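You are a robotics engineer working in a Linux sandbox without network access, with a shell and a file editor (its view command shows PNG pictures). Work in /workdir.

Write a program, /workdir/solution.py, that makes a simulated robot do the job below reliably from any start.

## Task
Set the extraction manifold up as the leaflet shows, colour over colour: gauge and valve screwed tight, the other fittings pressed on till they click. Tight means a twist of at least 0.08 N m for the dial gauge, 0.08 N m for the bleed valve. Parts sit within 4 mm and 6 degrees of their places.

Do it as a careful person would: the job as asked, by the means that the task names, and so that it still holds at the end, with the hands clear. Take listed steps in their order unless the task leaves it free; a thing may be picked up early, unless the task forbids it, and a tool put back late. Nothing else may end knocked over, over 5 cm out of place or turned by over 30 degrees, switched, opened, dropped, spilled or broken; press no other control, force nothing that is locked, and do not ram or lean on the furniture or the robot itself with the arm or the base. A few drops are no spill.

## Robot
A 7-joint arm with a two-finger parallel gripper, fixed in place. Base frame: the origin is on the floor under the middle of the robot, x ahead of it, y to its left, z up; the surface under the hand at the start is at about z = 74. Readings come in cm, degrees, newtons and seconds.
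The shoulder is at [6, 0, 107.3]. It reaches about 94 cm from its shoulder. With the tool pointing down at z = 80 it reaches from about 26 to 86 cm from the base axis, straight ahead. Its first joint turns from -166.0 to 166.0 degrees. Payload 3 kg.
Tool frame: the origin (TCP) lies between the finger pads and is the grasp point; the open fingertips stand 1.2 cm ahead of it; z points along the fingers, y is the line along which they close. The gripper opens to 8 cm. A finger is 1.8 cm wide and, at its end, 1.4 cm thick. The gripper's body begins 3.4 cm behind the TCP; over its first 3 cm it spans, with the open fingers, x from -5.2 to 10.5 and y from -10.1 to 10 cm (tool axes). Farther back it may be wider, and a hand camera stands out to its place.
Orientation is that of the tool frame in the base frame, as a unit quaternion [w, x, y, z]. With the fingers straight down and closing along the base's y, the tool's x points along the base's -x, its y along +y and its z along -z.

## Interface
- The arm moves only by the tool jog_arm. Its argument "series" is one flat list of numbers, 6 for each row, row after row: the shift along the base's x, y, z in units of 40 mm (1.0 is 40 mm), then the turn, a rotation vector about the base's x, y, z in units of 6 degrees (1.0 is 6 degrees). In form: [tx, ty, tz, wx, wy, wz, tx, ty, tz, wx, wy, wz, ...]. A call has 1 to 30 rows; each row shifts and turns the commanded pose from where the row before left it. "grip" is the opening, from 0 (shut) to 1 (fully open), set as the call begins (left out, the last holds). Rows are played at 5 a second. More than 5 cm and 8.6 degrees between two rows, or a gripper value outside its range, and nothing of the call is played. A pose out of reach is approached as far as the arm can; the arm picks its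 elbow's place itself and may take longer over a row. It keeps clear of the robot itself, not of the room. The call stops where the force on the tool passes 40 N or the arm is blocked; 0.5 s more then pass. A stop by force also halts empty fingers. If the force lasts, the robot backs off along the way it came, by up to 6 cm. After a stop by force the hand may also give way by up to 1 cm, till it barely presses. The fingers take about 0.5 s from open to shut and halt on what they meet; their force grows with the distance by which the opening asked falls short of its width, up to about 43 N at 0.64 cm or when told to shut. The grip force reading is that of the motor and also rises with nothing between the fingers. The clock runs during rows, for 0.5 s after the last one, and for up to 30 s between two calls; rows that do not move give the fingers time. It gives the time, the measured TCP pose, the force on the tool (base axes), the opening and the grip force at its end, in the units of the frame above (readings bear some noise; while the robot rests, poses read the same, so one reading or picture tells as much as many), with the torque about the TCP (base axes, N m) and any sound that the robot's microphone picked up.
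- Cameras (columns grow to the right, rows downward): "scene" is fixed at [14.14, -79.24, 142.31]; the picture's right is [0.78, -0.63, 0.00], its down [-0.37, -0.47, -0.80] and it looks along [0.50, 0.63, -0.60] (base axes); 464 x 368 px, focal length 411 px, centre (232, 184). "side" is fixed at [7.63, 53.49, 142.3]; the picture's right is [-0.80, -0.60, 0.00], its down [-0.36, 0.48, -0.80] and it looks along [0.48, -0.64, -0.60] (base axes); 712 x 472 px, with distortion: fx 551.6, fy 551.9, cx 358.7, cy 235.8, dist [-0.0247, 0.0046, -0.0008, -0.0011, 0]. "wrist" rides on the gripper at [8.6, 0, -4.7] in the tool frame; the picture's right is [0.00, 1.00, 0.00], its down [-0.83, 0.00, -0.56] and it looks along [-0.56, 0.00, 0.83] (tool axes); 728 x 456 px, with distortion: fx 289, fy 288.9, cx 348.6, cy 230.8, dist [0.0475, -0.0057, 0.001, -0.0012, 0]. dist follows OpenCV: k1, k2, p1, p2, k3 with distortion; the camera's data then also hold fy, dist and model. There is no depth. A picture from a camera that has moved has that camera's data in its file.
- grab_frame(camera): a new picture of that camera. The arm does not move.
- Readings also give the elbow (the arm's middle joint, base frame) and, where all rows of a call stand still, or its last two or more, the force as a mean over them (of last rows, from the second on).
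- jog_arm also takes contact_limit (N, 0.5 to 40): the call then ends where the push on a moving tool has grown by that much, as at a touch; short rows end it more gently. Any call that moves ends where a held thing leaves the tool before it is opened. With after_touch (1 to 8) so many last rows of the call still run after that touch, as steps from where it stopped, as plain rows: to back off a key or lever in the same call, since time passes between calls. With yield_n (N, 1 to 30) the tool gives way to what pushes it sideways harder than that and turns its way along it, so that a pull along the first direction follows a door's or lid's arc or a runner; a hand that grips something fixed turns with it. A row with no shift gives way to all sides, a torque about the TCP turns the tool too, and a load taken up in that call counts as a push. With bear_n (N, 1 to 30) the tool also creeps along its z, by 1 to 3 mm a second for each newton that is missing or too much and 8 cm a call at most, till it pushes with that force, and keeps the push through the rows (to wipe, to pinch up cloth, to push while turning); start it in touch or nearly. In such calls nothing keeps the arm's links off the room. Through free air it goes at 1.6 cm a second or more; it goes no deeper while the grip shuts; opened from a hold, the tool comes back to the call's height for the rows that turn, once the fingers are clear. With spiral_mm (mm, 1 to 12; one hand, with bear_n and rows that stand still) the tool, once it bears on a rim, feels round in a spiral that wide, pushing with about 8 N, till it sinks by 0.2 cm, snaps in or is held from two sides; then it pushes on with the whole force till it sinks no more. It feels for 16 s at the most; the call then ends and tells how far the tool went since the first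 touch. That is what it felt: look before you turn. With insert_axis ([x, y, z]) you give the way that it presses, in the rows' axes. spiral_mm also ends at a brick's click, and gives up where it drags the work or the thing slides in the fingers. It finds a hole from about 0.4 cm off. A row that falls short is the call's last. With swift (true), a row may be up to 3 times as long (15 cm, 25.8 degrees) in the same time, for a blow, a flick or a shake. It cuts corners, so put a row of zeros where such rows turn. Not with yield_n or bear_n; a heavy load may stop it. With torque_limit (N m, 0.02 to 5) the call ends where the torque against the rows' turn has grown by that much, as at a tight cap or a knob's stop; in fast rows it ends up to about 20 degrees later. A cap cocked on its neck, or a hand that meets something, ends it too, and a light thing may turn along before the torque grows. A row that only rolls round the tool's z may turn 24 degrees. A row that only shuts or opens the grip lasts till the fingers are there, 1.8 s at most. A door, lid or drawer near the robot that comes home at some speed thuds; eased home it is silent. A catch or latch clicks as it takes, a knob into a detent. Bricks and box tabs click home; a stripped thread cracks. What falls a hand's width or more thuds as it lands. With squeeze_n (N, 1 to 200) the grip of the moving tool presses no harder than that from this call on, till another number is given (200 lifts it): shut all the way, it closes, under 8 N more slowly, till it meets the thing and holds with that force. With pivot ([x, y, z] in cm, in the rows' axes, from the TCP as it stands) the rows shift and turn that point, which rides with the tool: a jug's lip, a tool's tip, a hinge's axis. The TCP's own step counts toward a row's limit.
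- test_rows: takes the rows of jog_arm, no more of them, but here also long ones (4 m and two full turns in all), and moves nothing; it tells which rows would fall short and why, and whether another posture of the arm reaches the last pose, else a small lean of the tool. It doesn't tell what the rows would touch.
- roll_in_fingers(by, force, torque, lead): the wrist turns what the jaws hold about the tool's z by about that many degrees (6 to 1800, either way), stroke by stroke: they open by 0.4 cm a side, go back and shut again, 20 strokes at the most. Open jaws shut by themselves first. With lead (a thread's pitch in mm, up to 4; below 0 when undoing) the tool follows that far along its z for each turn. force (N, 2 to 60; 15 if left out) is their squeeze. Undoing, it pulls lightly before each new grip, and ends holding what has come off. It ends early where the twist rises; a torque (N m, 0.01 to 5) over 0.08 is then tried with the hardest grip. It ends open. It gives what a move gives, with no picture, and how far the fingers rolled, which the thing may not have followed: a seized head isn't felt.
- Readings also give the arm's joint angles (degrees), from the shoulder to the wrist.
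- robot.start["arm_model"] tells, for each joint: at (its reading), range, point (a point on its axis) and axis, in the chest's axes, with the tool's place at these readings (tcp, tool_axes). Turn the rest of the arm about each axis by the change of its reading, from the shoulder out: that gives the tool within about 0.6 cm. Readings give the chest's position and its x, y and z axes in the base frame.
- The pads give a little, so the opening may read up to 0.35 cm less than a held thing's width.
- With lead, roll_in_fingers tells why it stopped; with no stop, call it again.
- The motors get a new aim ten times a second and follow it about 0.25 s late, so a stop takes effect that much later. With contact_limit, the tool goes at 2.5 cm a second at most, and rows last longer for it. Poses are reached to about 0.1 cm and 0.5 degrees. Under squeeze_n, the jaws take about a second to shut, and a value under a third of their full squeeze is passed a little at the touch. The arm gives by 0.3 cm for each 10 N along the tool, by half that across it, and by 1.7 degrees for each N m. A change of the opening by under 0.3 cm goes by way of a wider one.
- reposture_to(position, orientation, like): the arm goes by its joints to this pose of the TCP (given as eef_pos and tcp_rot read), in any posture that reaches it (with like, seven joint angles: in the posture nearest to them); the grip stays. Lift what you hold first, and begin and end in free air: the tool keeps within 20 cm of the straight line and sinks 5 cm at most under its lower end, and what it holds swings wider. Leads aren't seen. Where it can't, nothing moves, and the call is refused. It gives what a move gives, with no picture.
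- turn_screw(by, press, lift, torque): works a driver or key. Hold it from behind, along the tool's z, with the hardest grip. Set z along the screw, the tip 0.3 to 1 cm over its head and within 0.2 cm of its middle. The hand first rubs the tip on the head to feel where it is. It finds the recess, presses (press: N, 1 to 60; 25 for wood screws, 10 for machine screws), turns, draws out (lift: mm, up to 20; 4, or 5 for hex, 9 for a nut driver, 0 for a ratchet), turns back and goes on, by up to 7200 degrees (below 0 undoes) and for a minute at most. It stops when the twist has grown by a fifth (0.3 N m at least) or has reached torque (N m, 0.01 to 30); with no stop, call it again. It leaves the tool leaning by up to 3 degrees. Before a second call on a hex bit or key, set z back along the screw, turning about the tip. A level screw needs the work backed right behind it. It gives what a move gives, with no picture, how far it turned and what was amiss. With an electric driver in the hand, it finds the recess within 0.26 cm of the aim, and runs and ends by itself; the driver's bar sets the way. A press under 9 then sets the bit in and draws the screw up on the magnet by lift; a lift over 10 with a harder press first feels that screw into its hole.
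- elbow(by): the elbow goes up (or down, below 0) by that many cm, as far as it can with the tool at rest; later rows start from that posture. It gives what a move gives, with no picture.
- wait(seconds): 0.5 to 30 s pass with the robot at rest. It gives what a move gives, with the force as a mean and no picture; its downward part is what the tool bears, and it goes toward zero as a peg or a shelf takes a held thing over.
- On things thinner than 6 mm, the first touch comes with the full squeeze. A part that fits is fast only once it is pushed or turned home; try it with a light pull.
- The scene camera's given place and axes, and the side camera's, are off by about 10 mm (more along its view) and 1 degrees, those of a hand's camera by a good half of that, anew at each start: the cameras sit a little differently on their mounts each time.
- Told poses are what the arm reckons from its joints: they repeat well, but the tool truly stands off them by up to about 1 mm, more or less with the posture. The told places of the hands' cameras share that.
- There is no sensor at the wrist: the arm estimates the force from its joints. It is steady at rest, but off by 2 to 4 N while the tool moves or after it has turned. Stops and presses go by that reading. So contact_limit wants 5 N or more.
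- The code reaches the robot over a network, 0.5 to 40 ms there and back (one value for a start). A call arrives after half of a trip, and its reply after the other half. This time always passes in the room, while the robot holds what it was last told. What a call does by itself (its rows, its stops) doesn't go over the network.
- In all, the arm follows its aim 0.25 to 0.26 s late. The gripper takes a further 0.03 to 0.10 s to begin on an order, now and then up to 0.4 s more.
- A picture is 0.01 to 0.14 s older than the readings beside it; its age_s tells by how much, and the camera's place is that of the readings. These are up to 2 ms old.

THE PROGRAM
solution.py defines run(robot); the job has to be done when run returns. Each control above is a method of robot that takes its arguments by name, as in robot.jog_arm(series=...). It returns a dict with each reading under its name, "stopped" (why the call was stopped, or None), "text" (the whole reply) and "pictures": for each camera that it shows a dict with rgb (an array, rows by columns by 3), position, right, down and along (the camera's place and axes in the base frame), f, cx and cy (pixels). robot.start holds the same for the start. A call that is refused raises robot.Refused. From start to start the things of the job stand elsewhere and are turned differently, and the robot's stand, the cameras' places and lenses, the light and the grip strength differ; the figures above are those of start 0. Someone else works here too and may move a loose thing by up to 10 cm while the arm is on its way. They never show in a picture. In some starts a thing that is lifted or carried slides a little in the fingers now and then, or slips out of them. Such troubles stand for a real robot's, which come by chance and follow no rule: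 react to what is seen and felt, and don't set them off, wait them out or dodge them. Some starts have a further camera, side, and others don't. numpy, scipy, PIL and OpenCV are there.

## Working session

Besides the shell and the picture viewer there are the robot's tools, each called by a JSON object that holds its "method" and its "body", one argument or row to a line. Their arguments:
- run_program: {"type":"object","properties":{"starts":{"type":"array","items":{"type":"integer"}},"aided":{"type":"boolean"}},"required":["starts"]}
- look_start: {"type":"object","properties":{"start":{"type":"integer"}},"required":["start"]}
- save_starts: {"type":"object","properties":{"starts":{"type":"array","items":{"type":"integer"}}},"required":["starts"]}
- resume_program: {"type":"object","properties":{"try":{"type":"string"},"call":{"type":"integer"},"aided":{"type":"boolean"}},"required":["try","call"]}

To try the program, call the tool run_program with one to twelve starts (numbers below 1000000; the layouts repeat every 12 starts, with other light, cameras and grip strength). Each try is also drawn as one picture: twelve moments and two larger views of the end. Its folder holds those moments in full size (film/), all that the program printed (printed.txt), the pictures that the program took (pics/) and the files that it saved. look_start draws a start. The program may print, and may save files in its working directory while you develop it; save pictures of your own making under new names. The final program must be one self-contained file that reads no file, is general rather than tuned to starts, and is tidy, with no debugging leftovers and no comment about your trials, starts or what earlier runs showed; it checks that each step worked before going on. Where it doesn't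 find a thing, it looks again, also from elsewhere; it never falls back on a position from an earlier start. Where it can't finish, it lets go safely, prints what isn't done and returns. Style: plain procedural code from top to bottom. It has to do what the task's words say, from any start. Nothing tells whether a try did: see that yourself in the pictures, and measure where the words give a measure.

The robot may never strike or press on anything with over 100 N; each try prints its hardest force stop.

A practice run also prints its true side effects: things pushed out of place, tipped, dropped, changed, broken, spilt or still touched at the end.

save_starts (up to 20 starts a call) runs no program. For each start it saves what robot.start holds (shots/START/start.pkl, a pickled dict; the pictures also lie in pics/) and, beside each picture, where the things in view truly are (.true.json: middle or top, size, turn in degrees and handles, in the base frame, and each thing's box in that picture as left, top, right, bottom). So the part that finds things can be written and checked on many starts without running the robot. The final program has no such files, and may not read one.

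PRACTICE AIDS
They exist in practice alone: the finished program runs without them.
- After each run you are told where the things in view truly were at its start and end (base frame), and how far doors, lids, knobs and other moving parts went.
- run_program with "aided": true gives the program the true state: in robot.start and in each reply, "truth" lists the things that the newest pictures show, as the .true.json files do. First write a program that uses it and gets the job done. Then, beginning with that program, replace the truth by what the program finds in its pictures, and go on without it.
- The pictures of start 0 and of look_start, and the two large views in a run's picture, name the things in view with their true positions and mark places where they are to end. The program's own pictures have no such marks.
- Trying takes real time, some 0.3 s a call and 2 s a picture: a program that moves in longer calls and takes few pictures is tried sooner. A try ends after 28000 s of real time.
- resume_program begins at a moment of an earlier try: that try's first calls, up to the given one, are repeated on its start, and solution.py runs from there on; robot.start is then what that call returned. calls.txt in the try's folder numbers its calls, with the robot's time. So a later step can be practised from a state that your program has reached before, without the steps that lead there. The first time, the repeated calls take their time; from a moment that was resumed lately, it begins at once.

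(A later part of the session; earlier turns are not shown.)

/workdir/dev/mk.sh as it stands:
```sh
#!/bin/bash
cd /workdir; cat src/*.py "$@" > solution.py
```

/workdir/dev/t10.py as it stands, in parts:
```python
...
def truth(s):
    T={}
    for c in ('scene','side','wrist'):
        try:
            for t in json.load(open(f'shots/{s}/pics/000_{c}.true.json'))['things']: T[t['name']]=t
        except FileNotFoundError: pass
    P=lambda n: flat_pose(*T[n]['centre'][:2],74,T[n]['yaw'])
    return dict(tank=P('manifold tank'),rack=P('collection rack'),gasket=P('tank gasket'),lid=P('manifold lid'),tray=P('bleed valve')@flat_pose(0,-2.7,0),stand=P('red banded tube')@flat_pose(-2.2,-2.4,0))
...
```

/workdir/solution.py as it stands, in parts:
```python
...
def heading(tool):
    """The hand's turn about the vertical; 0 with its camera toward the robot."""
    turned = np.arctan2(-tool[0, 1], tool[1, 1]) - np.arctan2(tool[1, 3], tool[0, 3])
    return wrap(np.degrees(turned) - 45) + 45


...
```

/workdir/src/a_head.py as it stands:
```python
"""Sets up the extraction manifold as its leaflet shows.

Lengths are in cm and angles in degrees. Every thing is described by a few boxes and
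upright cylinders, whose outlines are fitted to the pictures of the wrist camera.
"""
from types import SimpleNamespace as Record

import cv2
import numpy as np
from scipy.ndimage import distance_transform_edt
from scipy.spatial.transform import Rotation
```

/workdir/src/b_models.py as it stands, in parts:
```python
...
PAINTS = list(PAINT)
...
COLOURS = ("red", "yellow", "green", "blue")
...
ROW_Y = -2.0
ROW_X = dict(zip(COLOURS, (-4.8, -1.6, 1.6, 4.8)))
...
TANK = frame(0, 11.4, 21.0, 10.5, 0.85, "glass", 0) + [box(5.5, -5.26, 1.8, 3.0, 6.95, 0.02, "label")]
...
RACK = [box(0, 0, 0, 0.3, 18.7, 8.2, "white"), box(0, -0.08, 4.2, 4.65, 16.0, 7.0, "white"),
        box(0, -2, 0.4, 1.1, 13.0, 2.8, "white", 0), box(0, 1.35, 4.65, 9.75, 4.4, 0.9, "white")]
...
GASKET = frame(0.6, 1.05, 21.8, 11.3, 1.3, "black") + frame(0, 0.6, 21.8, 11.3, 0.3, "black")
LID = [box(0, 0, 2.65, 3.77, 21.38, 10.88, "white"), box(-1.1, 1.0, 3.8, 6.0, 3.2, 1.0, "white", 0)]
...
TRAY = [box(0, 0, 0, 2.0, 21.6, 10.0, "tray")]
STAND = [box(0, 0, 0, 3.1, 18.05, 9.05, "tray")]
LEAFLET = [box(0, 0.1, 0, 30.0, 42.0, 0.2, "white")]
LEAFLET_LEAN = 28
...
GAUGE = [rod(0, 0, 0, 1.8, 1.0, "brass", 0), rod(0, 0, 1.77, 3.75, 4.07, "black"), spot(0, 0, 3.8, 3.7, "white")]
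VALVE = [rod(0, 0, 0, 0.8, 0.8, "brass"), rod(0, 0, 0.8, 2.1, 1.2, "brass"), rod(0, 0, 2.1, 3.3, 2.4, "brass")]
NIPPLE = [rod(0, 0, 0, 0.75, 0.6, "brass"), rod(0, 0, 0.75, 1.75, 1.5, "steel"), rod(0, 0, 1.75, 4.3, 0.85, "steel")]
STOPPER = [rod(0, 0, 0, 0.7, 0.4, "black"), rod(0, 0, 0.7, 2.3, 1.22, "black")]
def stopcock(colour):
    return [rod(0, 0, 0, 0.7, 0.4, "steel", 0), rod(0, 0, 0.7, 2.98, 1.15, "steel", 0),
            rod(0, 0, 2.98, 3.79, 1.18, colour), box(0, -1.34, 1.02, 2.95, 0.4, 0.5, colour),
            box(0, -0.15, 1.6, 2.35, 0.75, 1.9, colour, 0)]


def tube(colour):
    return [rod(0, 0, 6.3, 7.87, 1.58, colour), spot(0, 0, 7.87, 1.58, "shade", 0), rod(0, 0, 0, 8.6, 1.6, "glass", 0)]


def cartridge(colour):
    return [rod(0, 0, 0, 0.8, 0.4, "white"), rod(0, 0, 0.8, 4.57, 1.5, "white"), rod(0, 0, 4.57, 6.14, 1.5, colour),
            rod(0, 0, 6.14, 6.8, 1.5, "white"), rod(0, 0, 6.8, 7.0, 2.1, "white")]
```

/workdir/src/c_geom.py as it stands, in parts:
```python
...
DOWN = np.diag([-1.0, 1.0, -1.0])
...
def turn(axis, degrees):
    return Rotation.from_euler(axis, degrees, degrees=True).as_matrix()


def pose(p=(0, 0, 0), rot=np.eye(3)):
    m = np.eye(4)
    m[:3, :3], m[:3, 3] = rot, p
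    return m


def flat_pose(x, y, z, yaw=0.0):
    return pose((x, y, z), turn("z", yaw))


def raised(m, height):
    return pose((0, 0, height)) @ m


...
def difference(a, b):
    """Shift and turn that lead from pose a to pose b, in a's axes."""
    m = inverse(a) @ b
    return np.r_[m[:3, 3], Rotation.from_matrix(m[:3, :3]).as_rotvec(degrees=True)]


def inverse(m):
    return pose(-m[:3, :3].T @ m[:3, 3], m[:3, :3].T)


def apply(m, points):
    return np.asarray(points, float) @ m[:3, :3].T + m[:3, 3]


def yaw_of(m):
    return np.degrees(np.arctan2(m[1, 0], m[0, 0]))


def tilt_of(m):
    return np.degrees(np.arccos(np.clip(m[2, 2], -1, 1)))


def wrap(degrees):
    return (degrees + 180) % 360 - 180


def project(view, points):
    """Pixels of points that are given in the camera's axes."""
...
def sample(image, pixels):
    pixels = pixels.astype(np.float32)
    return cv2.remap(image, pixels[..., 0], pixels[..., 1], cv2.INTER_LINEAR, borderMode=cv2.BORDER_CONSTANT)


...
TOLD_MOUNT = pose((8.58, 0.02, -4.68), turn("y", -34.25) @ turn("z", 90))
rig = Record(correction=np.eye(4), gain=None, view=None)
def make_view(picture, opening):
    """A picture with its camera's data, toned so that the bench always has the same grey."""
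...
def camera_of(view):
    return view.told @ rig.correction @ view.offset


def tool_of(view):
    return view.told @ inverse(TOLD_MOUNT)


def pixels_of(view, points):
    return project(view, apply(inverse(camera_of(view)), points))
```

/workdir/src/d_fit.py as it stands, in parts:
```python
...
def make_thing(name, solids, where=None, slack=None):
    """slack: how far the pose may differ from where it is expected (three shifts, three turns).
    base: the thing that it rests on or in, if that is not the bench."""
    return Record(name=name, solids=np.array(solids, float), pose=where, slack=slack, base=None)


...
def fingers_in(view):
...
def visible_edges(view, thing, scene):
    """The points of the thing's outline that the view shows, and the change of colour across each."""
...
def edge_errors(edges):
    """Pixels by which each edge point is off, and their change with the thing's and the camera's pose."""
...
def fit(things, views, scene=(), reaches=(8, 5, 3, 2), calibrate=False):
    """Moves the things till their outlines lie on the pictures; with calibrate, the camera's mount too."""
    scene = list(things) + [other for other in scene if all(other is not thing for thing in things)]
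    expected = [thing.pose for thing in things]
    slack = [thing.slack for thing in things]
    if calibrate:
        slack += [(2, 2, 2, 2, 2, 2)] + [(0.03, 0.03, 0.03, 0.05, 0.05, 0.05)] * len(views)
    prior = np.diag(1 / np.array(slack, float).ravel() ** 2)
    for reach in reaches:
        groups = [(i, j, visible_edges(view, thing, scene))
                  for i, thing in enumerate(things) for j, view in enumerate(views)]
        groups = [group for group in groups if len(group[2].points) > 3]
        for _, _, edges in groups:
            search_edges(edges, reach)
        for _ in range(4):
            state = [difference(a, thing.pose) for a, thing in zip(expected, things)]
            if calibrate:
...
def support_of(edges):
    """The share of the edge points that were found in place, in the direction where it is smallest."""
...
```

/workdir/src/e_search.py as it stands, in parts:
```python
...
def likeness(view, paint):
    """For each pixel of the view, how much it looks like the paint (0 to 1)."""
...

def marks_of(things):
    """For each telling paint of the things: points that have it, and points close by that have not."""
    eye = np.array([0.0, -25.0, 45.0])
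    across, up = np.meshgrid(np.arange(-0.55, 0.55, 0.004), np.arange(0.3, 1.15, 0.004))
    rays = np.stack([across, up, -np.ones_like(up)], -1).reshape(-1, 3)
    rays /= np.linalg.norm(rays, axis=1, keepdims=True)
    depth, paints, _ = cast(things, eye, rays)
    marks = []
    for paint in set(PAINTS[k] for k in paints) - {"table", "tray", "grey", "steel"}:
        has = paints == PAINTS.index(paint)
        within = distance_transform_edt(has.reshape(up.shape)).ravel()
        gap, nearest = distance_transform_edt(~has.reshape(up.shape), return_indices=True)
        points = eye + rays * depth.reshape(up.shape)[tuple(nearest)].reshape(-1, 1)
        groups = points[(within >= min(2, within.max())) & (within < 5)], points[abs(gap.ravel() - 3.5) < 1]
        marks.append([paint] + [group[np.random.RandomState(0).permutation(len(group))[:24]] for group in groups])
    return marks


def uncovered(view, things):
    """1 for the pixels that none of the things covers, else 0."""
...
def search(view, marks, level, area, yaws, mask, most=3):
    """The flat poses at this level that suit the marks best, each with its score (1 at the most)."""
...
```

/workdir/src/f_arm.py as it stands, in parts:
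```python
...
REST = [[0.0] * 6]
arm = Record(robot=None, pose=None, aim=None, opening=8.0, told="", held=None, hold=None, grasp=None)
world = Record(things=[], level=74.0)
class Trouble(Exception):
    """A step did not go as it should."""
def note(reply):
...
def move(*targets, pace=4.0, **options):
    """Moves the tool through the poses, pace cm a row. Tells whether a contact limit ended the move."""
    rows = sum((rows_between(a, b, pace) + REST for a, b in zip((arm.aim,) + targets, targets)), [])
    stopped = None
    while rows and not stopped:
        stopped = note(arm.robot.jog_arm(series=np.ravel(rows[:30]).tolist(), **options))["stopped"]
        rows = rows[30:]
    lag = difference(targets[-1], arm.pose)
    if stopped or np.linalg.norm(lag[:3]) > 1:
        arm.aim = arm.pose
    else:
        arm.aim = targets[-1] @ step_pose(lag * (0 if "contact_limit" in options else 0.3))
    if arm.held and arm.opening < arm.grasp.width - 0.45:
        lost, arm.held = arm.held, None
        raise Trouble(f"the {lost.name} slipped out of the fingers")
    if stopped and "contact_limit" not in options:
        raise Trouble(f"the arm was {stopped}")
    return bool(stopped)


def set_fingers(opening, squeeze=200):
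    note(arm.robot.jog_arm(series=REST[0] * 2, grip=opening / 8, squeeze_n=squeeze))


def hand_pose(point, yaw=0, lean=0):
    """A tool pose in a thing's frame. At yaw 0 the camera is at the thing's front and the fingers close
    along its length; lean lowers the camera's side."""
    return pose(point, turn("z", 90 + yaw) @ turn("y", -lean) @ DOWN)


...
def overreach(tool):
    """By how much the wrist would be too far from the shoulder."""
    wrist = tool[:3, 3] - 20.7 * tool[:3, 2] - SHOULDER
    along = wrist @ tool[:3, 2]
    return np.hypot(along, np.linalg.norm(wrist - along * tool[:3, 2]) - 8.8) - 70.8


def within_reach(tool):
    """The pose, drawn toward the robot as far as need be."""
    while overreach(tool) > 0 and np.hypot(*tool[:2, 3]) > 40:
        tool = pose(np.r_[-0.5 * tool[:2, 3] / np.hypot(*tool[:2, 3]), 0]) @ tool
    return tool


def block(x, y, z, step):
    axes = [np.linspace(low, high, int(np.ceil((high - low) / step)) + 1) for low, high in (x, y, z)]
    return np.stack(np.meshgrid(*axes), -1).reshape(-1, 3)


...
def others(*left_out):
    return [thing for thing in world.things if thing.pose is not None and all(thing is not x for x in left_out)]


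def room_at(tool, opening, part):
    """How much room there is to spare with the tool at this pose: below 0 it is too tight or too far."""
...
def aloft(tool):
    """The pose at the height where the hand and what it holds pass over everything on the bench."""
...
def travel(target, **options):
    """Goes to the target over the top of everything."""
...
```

View /workdir/v/a.png

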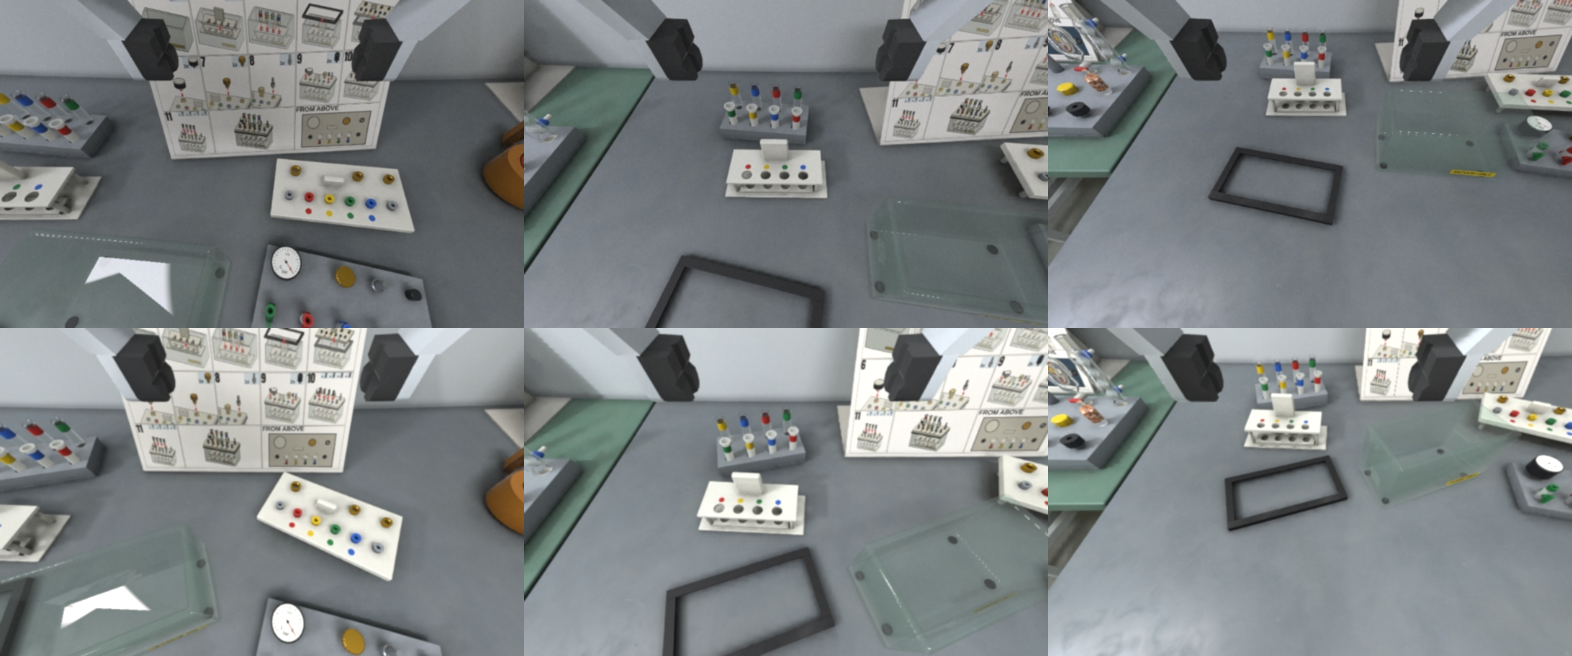

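```bash
cd /workdir && python3 - <<'EOF'
import re
def sub(fn,a,b,cnt=1):
    s=open(fn).read(); assert a in s,(fn,a); open(fn,'w').write(s.replace(a,b,cnt))
sub('src/a_head.py','from scipy.ndimage import distance_transform_edt\n','from scipy.linalg import block_diag\nfrom scipy.ndimage import distance_transform_edt\nfrom scipy.optimize import linear_sum_assignment\n')
sub('src/d_fit.py','''    return Record(name=name, solids=np.array(solids, float), pose=where, slack=slack, base=None)
''','''    return Record(name=name, solids=np.array(solids, float), pose=where, slack=slack, base=None, lean=np.eye(4))


def slack_about(m, slack):
    """Slack that is given in another frame, as rows of motions of a thing whose pose in that frame is m."""
    motions = np.diag(np.array(slack, float))
    shifts = motions[:, :3] + np.cross(np.radians(motions[:, 3:]), m[:3, 3])
    return np.c_[shifts @ m[:3, :3], motions[:, 3:] @ m[:3, :3]]
''')
sub('src/d_fit.py','''    prior = np.diag(1 / np.array(slack, float).ravel() ** 2)
''','''    motions = block_diag(*[np.diag(s) if np.ndim(s) == 1 else s for s in slack])
    prior = np.linalg.inv(motions.T @ motions)
''')
sub('src/f_arm.py','hold=None, grasp=None)','hold=None, width=0.0)')
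sub('src/f_arm.py','arm.opening < arm.grasp.width - 0.45','arm.opening < arm.width - 0.45')
EOF
cat > src/g_look.py <<'EOF'
# ---------------------------------------------------------------- finding things

ON_BENCH = (1, 1, 0.1, 0.15, 0.15, 4)
IN_SLOT = (0.3, 0.3, 0.05, 2, 2, 3)
BORNE_OUT = 0.45
OUTLOOKS = [pose((x, y, z), DOWN) for x, y, z in
            ((46, -24, 105), (62, -24, 105), (60, 12, 105), (40, 6, 104), (34, -34, 104), (48, -6, 112))]


def look():
    picture = arm.robot.grab_frame(camera="wrist")["pictures"]["wrist"]
    view = make_view(picture, arm.opening)
    if arm.held:
        arm.held.pose = tool_of(view) @ arm.hold
    return view


def look_from(tool, **options):
    travel(within_reach(tool), **options)
    return look()


def look_down_from(tool, **options):
    return look_from(raised(tool, max(0, aloft(tool)[2, 3] - tool[2, 3])), **options)


def riders(thing):
    """Everything that rests on or in the thing, directly or not."""
    direct = [other for other in world.things if other.base is thing]
    return direct + [rider for other in direct for rider in riders(other)]


def base_of(thing):
    return base_of(thing.base) if thing.base else thing


def put(thing, where):
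    """Gives the thing a new pose; what rests on it goes along."""
    shift = where if thing.pose is None else where @ inverse(thing.pose)
    for rider in riders(thing):
        rider.pose = where @ rider.slot if rider.pose is None else shift @ rider.pose
    thing.pose = where


def contents(thing):
    """The parts that stand in a tray or stand: they say more about its place than its own grey edges."""
    return riders(thing) if thing.name in ("tray", "stand") else []


def solids_of(thing):
    rows = [thing.solids]
    for part in contents(thing):
        rows.append(part.solids + np.r_[0, part.slot[:3, 3], part.slot[2, 3], 0, 0, 0, 0])
    return np.vstack(rows)


def colour_share(part, view, where):
    """How much the picture shows the part's colour, if the part were at this pose."""
    _, x, y, z0, z1, radius, _, paint, _ = next(s for s in part.solids if PAINTS[int(s[7])] in COLOURS)
    points = block((x - radius / 2, x + radius / 2), (y - radius / 2, y + radius / 2), (z0, z1), 0.3)
    return sample(likeness(view, PAINTS[int(paint)]), pixels_of(view, apply(where, points))[None]).mean()


def sort_by_colour(thing, view, where):
    """Reads from the picture which colour stands in which slot of a tray or stand at this pose."""
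    for kind in ("stopcock", "tube", "cartridge"):
        parts = [part for part in contents(thing) if part.name.endswith(kind)]
        slots = [part.slot for part in parts]
        shares = [colour_share(part, view, where @ slot) for part in parts for slot in slots]
        shares = np.reshape(shares, (len(parts), len(parts))) + 0.1 * np.eye(len(parts))
        for i, j in zip(*linear_sum_assignment(-shares)):
            parts[i].slot = slots[j]
            parts[i].pose = None if thing.pose is None else thing.pose @ slots[j]


def fitted(thing, view, where, slack=None, reaches=(8, 5, 3, 2)):
    """The thing's pose near where, as the picture shows it, and how well the picture bears that out."""
    trial = make_thing(thing.name, solids_of(thing), where, thing.slack if slack is None else slack)
    groups = fit([trial], [view], others(thing, *contents(thing)), reaches)
    return trial.pose, support_of(groups[0]) if groups else 0


def seen(thing, view, slack=None):
    """Tells whether the picture shows the thing about where it is expected, and refines its pose."""
    where, support = fitted(thing, view, thing.pose, slack)
    if support > BORNE_OUT:
        put(thing, where)
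    return support > BORNE_OUT


def candidates(thing, view):
    """The places in the picture where the thing may stand, facing the robot more or less."""
    camera = camera_of(view)
    ahead = camera[:2, 3] + 22 * camera[:2, 2] / max(np.linalg.norm(camera[:2, 2]), 0.3)
    area = np.maximum(ahead - 36, (24, -60)), np.minimum(ahead + 36, (100, 45))
    level = world.level if thing.base is None else thing.pose[2, 3]
    mask = uncovered(view, [fingers_in(view)] + others(base_of(thing), *riders(base_of(thing))))
    solids = solids_of(thing).copy()
    if contents(thing):
        solids[np.isin(solids[:, 7], [PAINTS.index(c) for c in COLOURS]), 7] = PAINTS.index("colour")
    marks = marks_of([make_thing(thing.name, solids, thing.lean)])
    found = search(view, marks, level, area, range(-165, -14, 3), mask)
    return [where @ thing.lean for score, where in found if score > 0.2]


def spotted(thing, view):
    """Searches the whole picture for the thing. What it rests on is taken to have moved with it."""
    fits = []
    for where in candidates(thing, view):
        if thing.pose is None:
            sort_by_colour(thing, view, where)
        fits.append(fitted(thing, view, where, reaches=(6, 4, 3, 2)))
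    where, support = max(fits, key=lambda result: result[1], default=(None, 0))
    if support > BORNE_OUT:
        base = base_of(thing)
        sort_by_colour(thing, view, where)
        put(base, where if base is thing else where @ inverse(thing.pose) @ base.pose)
    return support > BORNE_OUT


def search_bench(thing):
    """Looks for the thing from one place after another, the nearest first."""
    near = OUTLOOKS[0] if thing.pose is None else thing.pose @ pose((0, -12, 0))
    for outlook in sorted(OUTLOOKS, key=lambda m: np.linalg.norm(m[:2, 3] - near[:2, 3])):
        view = look_down_from(outlook)
        if spotted(thing, view):
            return view
    raise Trouble(f"the {thing.name} is nowhere to be seen")


def stays(thing, view):
    """Finds a big thing anew, from elsewhere if need be. Tells whether it is still where it was."""
    before = thing.pose
    if not (seen(thing, view) or spotted(thing, view)):
        search_bench(thing)
        return False
    change = difference(before, thing.pose)
    return np.linalg.norm(change[:3]) < 0.8 and np.linalg.norm(change[3:]) < 4


def aimed_at(point, yaw, lean, distance):
    """The tool pose, in a thing's frame, from which the camera looks at this point."""
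    camera = hand_pose((0, 0, 0), yaw, lean) @ TOLD_MOUNT
    return hand_pose(np.subtract(point, camera[:3, 3] + distance * camera[:3, 2]), yaw, lean)


def calibrated(lid):
    """Finds where the camera really sits on the hand, from pictures of the lid taken from several sides."""
    rig.correction, lid.slack = np.eye(4), (2, 2, 2, 2, 2, 4)
    views = [search_bench(lid)]
    start = lid.pose = flat_pose(*lid.pose[:2, 3], world.level, yaw_of(lid.pose))
    lid.slack = (2, 2, 0.5, 0.3, 0.3, 4)
    fit([lid], views, reaches=(16, 10, 6, 3), calibrate=True)
    for yaw, lean, distance in ((0, 0, 26), (-55, 12, 23), (0, 22, 25), (55, -5, 21), (100, -20, 21), (90, 15, 23)):
        view = look_from(start @ aimed_at((0, -1, 3.8), yaw, lean, distance))
        where, support = fitted(lid, view, lid.pose, (1, 1, 1, 1, 1, 2), (16, 10, 6, 3, 2))
        if support < BORNE_OUT:
            return False
        view.offset = inverse(camera_of(view)) @ lid.pose @ inverse(where) @ camera_of(view)
        views.append(view)
        fit([lid], views, reaches=(3, 2), calibrate=True)
    if any(np.linalg.norm(view.offset[:3, 3]) > 0.15 for view in views):
        return False
    lid.slack, world.level = ON_BENCH, lid.pose[2, 3]
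    return True


def survey(lid):
    """Calibrates the camera and finds everything that stands on the bench."""
    if not any(calibrated(lid) for _ in range(3)):
        raise Trouble("the camera could not be calibrated")
    for outlook in OUTLOOKS[1:4] + OUTLOOKS:
        missing = [thing for thing in world.things if thing.pose is None and thing.base is None]
        if not missing:
            return
        view = look_from(outlook)
        for thing in missing:
            spotted(thing, view)
    missing = [thing.name for thing in world.things if thing.pose is None and thing.base is None]
    if missing:
        raise Trouble(f"not found: {', '.join(missing)}")


EOF
cat > src/h_job.py <<'EOF'
# ---------------------------------------------------------------- the steps of the leaflet

def add(name, solids, base=None, slot=(0, 0, 0)):
    thing = make_thing(name, solids, None, IN_SLOT if base else ON_BENCH)
    thing.base, thing.slot = base, pose(slot)
    world.things.append(thing)
    return thing


def make_step(part, way, holder, seat, depth, point, width, opening, yaws, spins=(0,), release=None, squeeze=200):
    """seat: the part's place in its holder's frame; depth: how far it goes in on the way there.
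    point, width: where the fingers hold it and how thick it is there; opening, release: theirs before and after.
    yaws: the ways that the hand may be turned on the part; spins: those that the part may be in its seat."""
    return Record(part=part, way=way, holder=holder, seat=pose(seat), depth=depth, point=point, width=width,
                  opening=opening, yaws=yaws, spins=spins, release=release or opening, squeeze=squeeze)


def leaflet_steps():
    """Lists the things on the bench, and what is to be done with them in the leaflet's order."""
    lid, rack, gasket, tank = add("lid", LID), add("rack", RACK), add("gasket", GASKET), add("tank", TANK)
    tray, stand, leaflet = add("tray", TRAY), add("stand", STAND), add("leaflet", LEAFLET)
    leaflet.lean = pose(rot=turn("x", -LEAFLET_LEAN))
    leaflet.slack = slack_about(leaflet.lean, (1, 1, 0.2, 1, 0.2, 4))
    any_way = (0, 90, -90, 45, -45)

    steps = [make_step(rack, lower, tank, (0, 0, 1.0), 10.4, (0, 1.35, 8.9), 0.99, 3.4, (90, -90), release=2.4)]
    for colour, x in zip(("red", "green", "blue", "yellow"), (-6.6, -2.2, 2.2, 6.6)):
        part = add(f"{colour} tube", tube(colour), stand, (x, 2.4, 0.6))
        steps.append(make_step(part, drop_in, rack, (ROW_X[colour], ROW_Y, 0.35), 4.3, (0, 0, 8.2), 1.56, 2.8,
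                               (0,), release=1.9, squeeze=20))
    steps.append(make_step(gasket, lower, tank, (0, 0, 10.8), 0.6, (0, -5.0, 1.4), 1.21, 3.4, (90, -90), release=2.4))
    steps.append(make_step(lid, lower, gasket, (0, 0, -1.6), 2.65, (-1.1, 1.0, 5.95), 0.99, 3.0, (90, -90), release=2.4))
    steps.append(make_step(add("gauge", GAUGE, tray, (-7.8, 2.7, 1.2)), screw, lid, (-7.2, 2.8, 3.8), 0.8,
                           (0, 0, 3.1), 4.05, 5.5, (0, 45, -45), squeeze=30))
    steps.append(make_step(add("valve", VALVE, tray, (0, 2.7, 1.2)), screw, lid, (3.4, 2.8, 3.8), 0.8,
                           (0, 0, 3.6), 2.31, 3.6, (0, 45, -45), squeeze=30))
    steps.append(make_step(add("nipple", NIPPLE, tray, (4.4, 2.7, 1.2)), press, lid, (8.4, 2.8, 3.9), 0.7,
                           (0, 0, 3.1), 1.34, 2.8, any_way, any_way, release=2.2))
    for name, y, x in (("left stopper", -2.7, -8.0), ("right stopper", 2.7, 8.0)):
        steps.append(make_step(add(name, STOPPER, tray, (8.8, y, 1.3)), press, lid, (x, ROW_Y, 3.9), 0.7,
                               (0, 0, 2.15), 1.12, 2.8, any_way, any_way, release=1.9))
    for colour, x in zip(COLOURS, (-8.8, -4.4, 0, 4.4)):
        part = add(f"{colour} stopcock", stopcock(colour), tray, (x, -2.7, 1.3))
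        steps.append(make_step(part, press, lid, (ROW_X[colour], ROW_Y, 3.9), 0.7, (0, 0, 3.0), 1.14, 2.8, (0,),
                               release=1.8))
    for colour, x in zip(COLOURS, (-6.6, -2.2, 2.2, 6.6)):
        part = add(f"{colour} cartridge", cartridge(colour), stand, (x, -2.4, 0.6))
        steps.append(make_step(part, press, lid, (ROW_X[colour], ROW_Y, 7.0), 0.7, (0, 0, 5.6), 1.45, 3.3, (0,),
                               (90, -90), release=3.0))
    return steps


# ---------------------------------------------------------------- picking a part up

HOVER = 4.5
IN_HAND = (0.2, 0.05, 0.1, 0.5, 2, 1)


def upright(thing, point):
    """The thing's pose, set upright about one of its points."""
    return flat_pose(*apply(thing.pose, point), yaw_of(thing.pose)) @ pose(np.negative(point))


def seat_of(step, spin=0):
    return upright(step.holder, step.seat[:3, 3]) @ step.seat @ flat_pose(0, 0, 0, spin)


def best_spin(step, grasp):
    """The turn of the part in its seat that leaves the hand enough room, or else the most, and that room."""
    rooms = [min(0.3, room_at(seat_of(step, spin) @ grasp, step.release, step.part)) for spin in step.spins]
    return step.spins[int(np.argmax(rooms))], max(rooms)


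def best_grasp(step):
    """The first grasp that leaves enough room at both ends of the way, or else the one that leaves most."""
    grasps = [hand_pose(step.point, yaw, lean) for lean in ((0,) if step.way is screw else (0, 7, 14))
              for yaw in step.yaws]
    where = upright(step.part, step.point)
    rooms = [min(0.3, room_at(where @ grasp, step.opening, step.part)) + best_spin(step, grasp)[1] for grasp in grasps]
    return grasps[int(np.argmax(np.array(rooms) - 0.02 * np.arange(len(rooms))))]


def find_part(step, view):
    """Finds the part in the picture. Tells whether it is still where it was."""
    part = step.part
    if part.base is None:
        return stays(part, view)
    if not stays(part.base, view):
        return False
    if not seen(part, view):
        raise Trouble(f"the {part.name} is not in its place on the {part.base.name}")
    return True


def pick(step):
    part = step.part
    for _ in range(4):
        grasp = best_grasp(step)
        view = look_down_from(upright(part, step.point) @ grasp, grip=step.opening / 8)
        if stays(part.base or part, view) and find_part(step, look_from(raised(upright(part, step.point) @ grasp, HOVER))):
            break
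    else:
        raise Trouble(f"the {part.name} does not stay in one place")
    target = upright(part, step.point) @ grasp
    move(raised(target, HOVER - 1))
    if move(target, pace=1, contact_limit=8):
        raise Trouble(f"the fingers met something on the way to the {part.name}")
    set_fingers(0, step.squeeze)
    if abs(arm.opening - step.width) > 0.25:
        found = arm.opening
        set_fingers(step.opening)
        raise Trouble(f"the fingers closed to {found} cm, which is not the {part.name}")
    arm.held, arm.width, arm.hold, part.base = part, arm.opening, inverse(grasp), None
    move(raised(target, 3), pace=1.5)
    check_hold(look())
    move(raised(target, 8), pace=2.5)


def check_hold(view):
    """Measures how the part sits in the fingers."""
    if seen(arm.held, view, slack_about(arm.hold, IN_HAND)):
        arm.hold = inverse(tool_of(view)) @ arm.held.pose


# ---------------------------------------------------------------- bringing it to its place

def sharpness(thing, tool, view):
    """How well a picture from this tool pose would tell the thing's place, in the worst direction."""
    view = Record(**{**vars(view), "told": tool @ TOLD_MOUNT})
    load = make_thing("load", arm.held.solids, tool @ arm.hold)
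    edges = visible_edges(view, thing, others(arm.held) + [load])
    if len(edges.points) < 10:
        return 0
    slopes = edge_errors(edges)[1][:, [0, 1, 5]] * (1, 1, 6)
    return np.linalg.eigvalsh(slopes.T @ slopes)[0]


def clear_sight(thing, above, view):
    """A tool pose near above from which the load does not hide the thing."""
    shifts = [thing.pose[:3, :3] @ (x, y, z) for x in (0, 8) for y in range(-24, 13, 4) for z in (0, 6, 12)]
    tools = [pose(shift) @ above for shift in shifts]
    tools = [tool for tool in tools if np.hypot(*tool[:2, 3]) > 34 and overreach(tool) < 0]
    return max(tools, key=lambda tool: sharpness(thing, tool, view), default=above)


def bring(step):
    """Holds the part just above its seat, and returns the seat as a close picture shows it."""
    part = step.part
    landmark = next((rider for rider in riders(step.holder) if rider.name == "rack"), step.holder)
    view = look()
    for _ in range(4):
        spin = best_spin(step, inverse(arm.hold))[0]
        above = aloft(seat_of(step, spin) @ inverse(arm.hold))
        if not stays(landmark, look_from(clear_sight(landmark, above, view) if step.way is lower else above)):
            continue
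        view = look_from(raised(seat_of(step, spin) @ inverse(arm.hold), step.depth + 1.2))
        check_hold(view)
        if step.way is lower:
            seen(step.holder, view, (0.1, 0.1, 0.03, 0.1, 0.1, 0.4))
            return seat_of(step, spin)
        if stays(landmark, view):
            return seat_of(step, spin)
    raise Trouble(f"the {step.holder.name} does not stay in one place")


def sink(step, seat, force, beyond=0.3):
    """Lowers the part toward its seat till it meets something. Returns how far above the seat it is then."""
    target = seat @ inverse(arm.hold)
    move(raised(target, step.depth + 0.4))
    move(raised(target, -beyond), pace=0.5 if step.depth > 2 else 0.2, contact_limit=force)
    return arm.held.pose[2, 3] - seat[2, 3]


def let_go(step):
    part, arm.held = arm.held, None
    set_fingers(step.release)
    part.base = step.holder
    move(raised(arm.aim, HOVER), pace=1.5)


def lower(step, seat):
    for shift in ((0, 0), (0, 0.15), (0, -0.15), (0.15, 0), (-0.15, 0)):
        if sink(step, seat @ pose((*shift, 0)), 6) < 0.3:
            return let_go(step)
    raise Trouble(f"the {step.part.name} does not go into its place")


def drop_in(step, seat):
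    """The fingers have no room between the tubes, so the last few mm are left to the tube's weight."""
    if sink(step, seat, 6, beyond=-0.45) > 0.8:
        raise Trouble(f"the {step.part.name} does not go into its hole")
    let_go(step)


def press(step, seat):
    height = sink(step, seat, 14, beyond=0.5)
    if "snap" not in arm.told:
        raise Trouble(f"the {step.part.name} did not click, {height:.2f} cm above its seat")
    move(raised(arm.pose, 0.03))
    let_go(step)


def screw(step, seat):
    height = sink(step, seat, 6)
    if height > step.depth - 0.2:
        raise Trouble(f"the {step.part.name} does not go into its port")
    part, arm.held = arm.held, None
    part.base, part.pose = step.holder, seat
    for _ in range(3):
        note(arm.robot.roll_in_fingers(by=1800, force=15, torque=0.12, lead=1.0))
        arm.aim = arm.pose
        if "rose to the torque" in arm.told:
            break
    else:
        raise Trouble(f"the {part.name} does not get tight")
    move(raised(arm.aim, HOVER), pace=1.5)


def check_seated(step, seat):
    part = step.part
    part.pose = seat
    view = look_from(raised(seat @ hand_pose(step.point), 8)) if step.way is lower else look()
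    slack = (0.3, 0.3, 0.3, 2, 2, 2) if step.way is lower else (0.05, 0.05, 0.4, 1, 1, 3)
    if not seen(part, view, slack):
        raise Trouble(f"the {part.name} is not to be seen in its place")
    off = difference(seat, part.pose)
    if np.linalg.norm(off[:3]) > 0.4 or np.linalg.norm(off[3:]) > 5:
        raise Trouble(f"the {part.name} is off its place by {off.round(2)}")


def mount(step):
    for _ in range(3):
        try:
            if arm.held is None:
                pick(step)
            seat = bring(step)
            step.way(step, seat)
            check_seated(step, seat)
            return
        except Trouble as trouble:
            print(f"Once more: {trouble}.")
            if step.part.base is step.holder:
                return
    raise Trouble(f"the {step.part.name} could not be put in its place")


def run(robot):
    arm.robot = robot
    note(robot.start)
    arm.aim = arm.pose
    steps = leaflet_steps()
    try:
        survey(world.things[0])
        while steps:
            mount(steps[0])
            steps.pop(0)
    except Trouble as trouble:
        print(f"Stopped: {trouble}. Not done: {', '.join(step.part.name for step in steps)}.")
    move(within_reach(aloft(arm.aim)))
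EOF
cat > dev/t_survey.py <<'EOF'
import sys,time; sys.path.insert(0,'dev')
from lib import *
from t10 import truth
for s in (13,14,15,16,18):
    V,c,l,lp=pickle.load(open(f'runs/012_start{s}/views.pkl','rb')); V=[Record(**v) for v in V]
    for v in V: v.image=v.image.astype(np.float32)
    world.things=[]; steps=leaflet_steps(); rig.correction=c; world.level=l; world.things[0].pose=lp; T=truth(s)
    for k in (7,8,9,0):
        line=f'{s} v{k}:'
        for t in [t for t in world.things if t.pose is None and t.base is None]:
            t0=time.time(); ok=spotted(t,V[k])
            if ok:
                sup=fitted(t,V[k],t.pose)[1]
                d=difference(T[t.name],t.pose) if t.name in T else np.r_[t.pose[:3,3],0,0,yaw_of(t.pose)]
                line+=f' | {t.name} {sup:.2f} {d[0]:.2f} {d[1]:.2f} {d[5]:.1f}'
        print(line)
    print('   ',[(t.name[0]+t.name.split()[1][0],t.slot[0,3]) for t in world.things if t.name.split()[0] in COLOURS])
EOF
time python3 dev/t_survey.py
```

```text
13 v7: | tray 0.88 0.04 -0.07 0.2 | leaflet 1.00 79.02 -28.65 -85.9
13 v8: | rack 0.98 0.02 0.01 -0.0 | stand 0.75 0.22 0.10 0.1
13 v9: | gasket 0.51 1.22 -0.01 0.2 | tank 1.00 0.08 -0.03 -0.5
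13 v0:
    [('rt', np.float64(2.2)), ('gt', np.float64(6.6)), ('bt', np.float64(-2.2)), ('yt', np.float64(-6.6)), ('rs', np.float64(-4.4)), ('ys', np.float64(4.4)), ('gs', np.float64(-8.8)), ('bs', np.float64(0.0)), ('rc', np.float64(6.6)), ('yc', np.float64(-2.2)), ('gc', np.float64(-6.6)), ('bc', np.float64(2.2))]
14 v7: | gasket 0.54 57.28 7.35 30.5 | tank 0.88 -0.04 0.03 0.0 | leaflet 1.00 81.51 -24.72 -88.5
14 v8: | rack 0.99 -0.03 0.09 0.0 | stand 0.70 0.15 0.15 -0.2
14 v9:
14 v0: | tray 0.76 -0.08 -0.02 -0.4
    [('rt', np.float64(2.2)), ('gt', np.float64(6.6)), ('bt', np.float64(-2.2)), ('yt', np.float64(-6.6)), ('rs', np.float64(-4.4)), ('ys', np.float64(4.4)), ('gs', np.float64(-8.8)), ('bs', np.float64(0.0)), ('rc', np.float64(6.6)), ('yc', np.float64(-2.2)), ('gc', np.float64(-6.6)), ('bc', np.float64(2.2))]
15 v7: | leaflet 1.00 82.32 -25.83 -86.3
15 v8: | rack 0.98 -0.07 0.07 -0.6 | gasket 0.68 0.01 0.50 -0.3 | tank 1.00 -0.01 0.08 -0.1 | stand 0.68 0.30 0.14 0.8
15 v9:
15 v0: | tray 0.75 -0.06 0.03 -0.3
    [('rt', np.float64(2.2)), ('gt', np.float64(6.6)), ('bt', np.float64(-2.2)), ('yt', np.float64(-6.6)), ('rs', np.float64(-4.4)), ('ys', np.float64(4.4)), ('gs', np.float64(-8.8)), ('bs', np.float64(0.0)), ('rc', np.float64(6.6)), ('yc', np.float64(-2.2)), ('gc', np.float64(-6.6)), ('bc', np.float64(2.2))]
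16 v7: | tray 0.91 -0.04 0.07 -0.3 | leaflet 0.95 82.21 -21.95 -90.9
16 v8: | rack 0.97 -0.09 0.05 -0.4 | gasket 0.51 1.13 0.05 -0.2 | tank 1.00 -0.01 -0.02 -0.4 | stand 0.71 0.17 0.22 0.5
16 v9:
16 v0:
    [('rt', np.float64(2.2)), ('gt', np.float64(6.6)), ('bt', np.float64(-2.2)), ('yt', np.float64(-6.6)), ('rs', np.float64(-8.8)), ('ys', np.float64(-4.4)), ('gs', np.float64(0.0)), ('bs', np.float64(4.4)), ('rc', np.float64(6.6)), ('yc', np.float64(-2.2)), ('gc', np.float64(-6.6)), ('bc', np.float64(2.2))]
18 v7: | tray 0.94 0.01 -0.03 0.2 | leaflet 1.00 82.59 -17.77 -89.0
18 v8: | rack 0.98 -0.03 0.08 0.1 | gasket 0.51 1.18 0.03 0.2 | tank 1.00 0.04 0.05 0.4 | stand 0.67 0.15 0.20 0.6
18 v9:
18 v0:
    [('rt', np.float64(2.2)), ('gt', np.float64(6.6)), ('bt', np.float64(-2.2)), ('yt', np.float64(-6.6)), ('rs', np.float64(-4.4)), ('ys', np.float64(4.4)), ('gs', np.float64(-8.8)), ('bs', np.float64(0.0)), ('rc', np.float64(6.6)), ('yc', np.float64(-2.2)), ('gc', np.float64(-6.6)), ('bc', np.float64(2.2))]
real	0m58.293s
user	0m51.689s
sys	0m4.416s
```

```bash
cd /workdir && python3 - <<'EOF'
def sub(fn,a,b,cnt=1):
    s=open(fn).read(); assert a in s,(fn,a); open(fn,'w').write(s.replace(a,b,cnt))
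sub('src/e_search.py','''    marks = []
    for paint in set(PAINTS[k] for k in paints) - {"table", "tray", "grey", "steel"}:
''','''    marks, telling = [], sorted(set(PAINTS[k] for k in paints) - {"table", "tray", "grey", "steel"})
    for paint in telling:
''')
sub('src/e_search.py','''        marks.append([paint] + [group[np.random.RandomState(0).permutation(len(group))[:24]] for group in groups])
''','''        marks.append([paint] + [spread(group, max(16, 80 // len(telling))) for group in groups])
''')
sub('src/e_search.py','''def marks_of(things):''','''def spread(points, count):
    """So many of the points, as far from one another as may be."""
    chosen, distance = [], np.full(len(points), np.inf)
    for _ in range(count):
        chosen.append(points[distance.argmax()])
        distance = np.minimum(distance, np.linalg.norm(points - chosen[-1], axis=1))
    return np.array(chosen)


def marks_of(things):''')
sub('src/g_look.py','''    return [where @ thing.lean for score, where in found if score > 0.2]
''','''    return [where @ thing.lean for score, where in found if score > 0.2 and in_picture(view, where[:3, 3], 30)]
''')
sub('src/c_geom.py','''    return project(view, apply(inverse(camera_of(view)), points))
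''','''    return project(view, apply(inverse(camera_of(view)), points))


def in_picture(view, point, margin):
    pixel = pixels_of(view, point)
    return (pixel > margin).all() and (pixel < np.array(view.image.shape[1::-1]) - margin).all()

''')
sub('src/g_look.py','''        if thing.pose is None:
            sort_by_colour(thing, view, where)
        fits.append(fitted(thing, view, where, reaches=(6, 4, 3, 2)))
    where, support = max(fits, key=lambda result: result[1], default=(None, 0))
    if support > BORNE_OUT:
''','''        sort_by_colour(thing, view, where)
        fits.append(fitted(thing, view, where))
    where, support = max(fits, key=lambda result: result[1], default=(None, 0))
    if support > BORNE_OUT + 0.1:
''')
sub('src/g_look.py','''@ base.pose)
    return support > BORNE_OUT
''','''@ base.pose)
    return support > BORNE_OUT + 0.1
''')
sub('src/g_look.py','''    before = thing.pose
    if not''','''    before = thing.pose
    sort_by_colour(thing, view, before)
    if not''')
s=open('src/c_geom.py').read().rstrip('\n')+'\n\n\n'; open('src/c_geom.py','w').write(s)
EOF
cat > dev/t_survey.py <<'EOF'
import sys,time; sys.path.insert(0,'dev')
from lib import *
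from t10 import truth
for s in (13,14,15,16,18):
    V,c,l,lp=pickle.load(open(f'runs/012_start{s}/views.pkl','rb')); V=[Record(**v) for v in V]
    for v in V: v.image=v.image.astype(np.float32)
    for k in (7,8,9,0):
        world.things=[]; steps=leaflet_steps(); rig.correction=c; world.level=l; world.things[0].pose=lp; T=truth(s)
        line=f'{s} v{k}:'
        for t in [t for t in world.things if t.pose is None and t.base is None]:
            t0=time.time(); ok=spotted(t,V[k])
            if ok:
                sup=fitted(t,V[k],t.pose)[1]
                d=difference(T[t.name],t.pose) if t.name in T else np.r_[t.pose[:3,3],0,0,yaw_of(t.pose)]
                line+=f' | {t.name} {sup:.2f} {d[0]:.2f} {d[1]:.2f} {d[5]:.1f}'
        print(line)
EOF
time python3 dev/t_survey.py
```

```text
13 v7: | tray 0.88 0.04 -0.07 0.2 | leaflet 1.00 79.02 -28.65 -85.9
13 v8: | rack 0.98 0.02 0.01 -0.0 | stand 0.75 0.21 0.10 0.1
13 v9: | rack 0.97 0.03 0.04 -0.1 | gasket 0.92 0.07 -0.03 0.3 | tank 1.00 0.09 -0.03 -0.5 | stand 0.85 0.16 0.23 0.3
13 v0: | tank 0.98 0.02 -0.09 -0.5 | tray 0.77 0.05 -0.10 0.2 | leaflet 0.96 79.39 -28.43 -86.0
14 v7: | leaflet 1.00 81.51 -24.72 -88.5
14 v8: | rack 0.99 -0.03 0.09 -0.0 | gasket 0.65 -0.01 0.04 -0.2 | tank 1.00 0.02 0.03 0.0 | stand 0.71 0.15 0.15 -0.2 | leaflet 1.00 81.74 -24.87 -88.5
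14 v9: | rack 0.97 -0.04 0.13 0.2 | gasket 0.83 -0.04 0.03 -0.2 | tank 1.00 0.02 0.02 -0.0 | stand 0.83 0.13 0.23 0.1 | leaflet 1.00 81.78 -24.81 -89.0
14 v0: | tank 1.00 -0.07 0.02 -0.0 | tray 0.76 -0.08 -0.02 -0.4 | leaflet 0.89 81.95 -24.39 -88.5
15 v7: | leaflet 1.00 82.32 -25.83 -86.3
15 v8: | rack 0.98 -0.07 0.07 -0.6 | tank 1.00 -0.01 0.08 -0.1 | stand 0.68 0.29 0.14 0.9 | leaflet 1.00 82.47 -26.03 -86.3
15 v9: | rack 0.94 -0.09 0.17 -0.4 | gasket 0.84 -0.01 0.03 -0.4 | tank 0.96 -0.04 0.12 -0.2 | stand 0.84 0.30 0.42 1.1 | leaflet 0.95 82.57 -25.99 -86.8
15 v0: | gasket 0.74 -0.04 0.00 -0.5 | tank 1.00 -0.09 0.06 -0.2 | tray 0.75 -0.06 0.03 -0.3 | stand 0.78 8.79 0.63 1.9 | leaflet 0.87 82.46 -25.70 -86.3
16 v7: | leaflet 0.95 82.21 -21.95 -90.9
16 v8: | rack 0.97 -0.09 0.05 -0.4 | gasket 0.85 -0.08 0.04 -0.1 | tank 0.95 17.60 -0.18 -0.6 | stand 0.71 0.16 0.22 0.5 | leaflet 1.00 82.37 -21.99 -91.0
16 v9: | rack 0.94 -0.00 0.07 -0.4 | gasket 0.78 -0.02 0.02 -0.2 | tank 1.00 0.04 -0.09 -0.4 | stand 0.74 0.23 0.26 0.7 | leaflet 1.00 82.27 -22.00 -91.2
16 v0: | tank 0.94 -0.06 0.02 -0.4 | tray 0.75 -0.07 0.03 -0.3 | leaflet 1.00 82.30 -21.89 -90.9
18 v7: | tray 0.94 0.01 -0.03 0.2 | leaflet 1.00 82.58 -17.76 -89.0
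18 v8: | rack 0.98 -0.03 0.08 0.2 | tank 1.00 0.04 0.05 0.4 | stand 0.67 0.15 0.20 0.6 | leaflet 1.00 82.68 -17.67 -89.4
18 v9: | rack 0.96 -0.07 0.19 0.5 | gasket 0.92 -0.04 0.02 0.2 | tank 1.00 0.04 0.09 0.4 | stand 0.82 0.06 0.46 0.9 | leaflet 1.00 82.98 -17.60 -89.9
18 v0: | tank 1.00 -0.01 -0.01 0.3 | tray 0.74 -0.06 -0.06 0.2 | leaflet 1.00 83.01 -17.99 -88.7
real	1m51.276s
user	1m43.137s
sys	0m7.741s
```

```bash
cd /workdir && python3 - <<'EOF'
def sub(fn,a,b,cnt=1):
    s=open(fn).read(); assert a in s,(fn,a); open(fn,'w').write(s.replace(a,b,cnt))
sub('src/g_look.py','''    return [where @ thing.lean for score, where in found if score > 0.2 and in_picture(view, where[:3, 3], 30)]
''','''    found = [where @ thing.lean for score, where in found if score > 0.2]
    return [where for where in found if sample(mask, pixels_of(view, apply(where, solids[:, 1:4]))[None]).mean() > 0.75]
''')
s=open('src/c_geom.py').read(); s=s[:s.index('def in_picture')]; open('src/c_geom.py','w').write(s)
EOF
cat > dev/log.py <<'EOF'


# ---- development logging
import time as _time, re as _re
np.set_printoptions(precision=2,suppress=True,linewidth=220)
_LOG=open('log.txt','w'); _S=Record(n=0,t=0,truth={},last={})
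def L(*a): print(f'[{_S.n}|{_S.t:.0f}]',*a,file=_LOG,flush=True)
_NAMES={'manifold tank':'tank','collection rack':'rack','tank gasket':'gasket','manifold lid':'lid','dial gauge':'gauge','bleed valve':'valve','hose nipple':'nipple','port stopper':'stopper'}
class _Proxy:
    Refused=Exception
    def __init__(s,r): s.r=r; s.start=r.start; s.Refused=r.Refused
    def __getattr__(s,k):
        f=getattr(s.r,k)
        def g(**kw):
            r=f(**kw); _S.n+=1; _S.t=r.get('time',_S.t)
            tx=r.get('text','')
            heard=_re.findall(r'heard[^\n]*',tx)
            if r.get('stopped') or heard or k=='roll_in_fingers' or 'spiral_mm' in kw: L('  ',k,r.get('stopped'),heard,'F',r.get('contact_force'),'w',r.get('grip_width'),_re.findall(r'fingers rolled[^\n]*',tx))
            if 'spiral_mm' in kw: L(tx)
            if 'truth' in r and k=='grab_frame':
                _S.truth={}
                for t in r['truth']:
                    n=_NAMES.get(t['name'],t['name'].replace(' banded','')); _S.truth.setdefault(n,[]).append(t)
                    if n!='stopper':
                        o=_S.last.get(n)
                        if o and not (arm.held and arm.held.name==n) and np.linalg.norm(np.subtract(o['centre'],t['centre']))>0.6: L('   TRUTH',n,o['centre'],o['yaw'],'->',t['centre'],t['yaw'],t['tilt'])
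                        _S.last[n]=t
            return r
        return g
def _err(thing,where):
    ts=_S.truth.get(thing.name if 'stopper' not in thing.name else 'stopper')
    if not ts: return ''
    t=min(ts,key=lambda t:np.linalg.norm(np.subtract(t['centre'],where[:3,3])))
    c=apply(where,(0,-0.6 if 'stopcock' in thing.name else 0,t['size'][2]/2))
    return f"err {(c-t['centre'])@where[:3,:3]} yaw {wrap(yaw_of(where)-t['yaw']):.1f} tilt {tilt_of(where):.1f}/{t['tilt']}"
_fitted=fitted
def fitted(thing,view,where,*a,**k):
    p,s=_fitted(thing,view,where,*a,**k)
    L(f'   {sys._getframe(2).f_code.co_name[:10]} fit {thing.name} {s:.2f} d',difference(where,p),_err(thing,p)); return p,s
import sys
def _wrap(name):
    f=globals()[name]
    def g(*a,**k):
        what=getattr(getattr(a[0],'part',a[0]),'name','') if a else ''
        if name in ('mount','search_bench','calibrated'): L(name,what)
        try: r=f(*a,**k)
        except Trouble as e: L(' !',name,what,e); raise
        if name=='best_grasp': L('  grasp heading',round(heading(a[0].part.pose@r)),'lean',round(180-tilt_of(r)),'room',round(room_at(upright(a[0].part,a[0].point)@r,a[0].opening,a[0].part),2),best_spin(a[0],r))
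        if name=='sink': L('  sink',round(r,2),'lateral',difference(a[1],arm.held.pose)[:2])
        if name=='pick': L('  picked w',arm.width)
        if name=='calibrated': L('  ',r,difference(np.eye(4),rig.correction),world.level)
        return r
    globals()[name]=g
for _n in ('mount','pick','bring','sink','search_bench','calibrated','best_grasp','check_seated'): _wrap(_n)
_run=run
def run(robot):
    t0=_time.process_time(); _run(_Proxy(robot)); L('end cpu',_time.process_time()-t0)
EOF
dev/mk.sh dev/log.py; python3 -c "import ast;ast.parse(open('solution.py').read())"; python3 -m pyflakes solution.py 2>/dev/null | head
```

```text
(no output)
```

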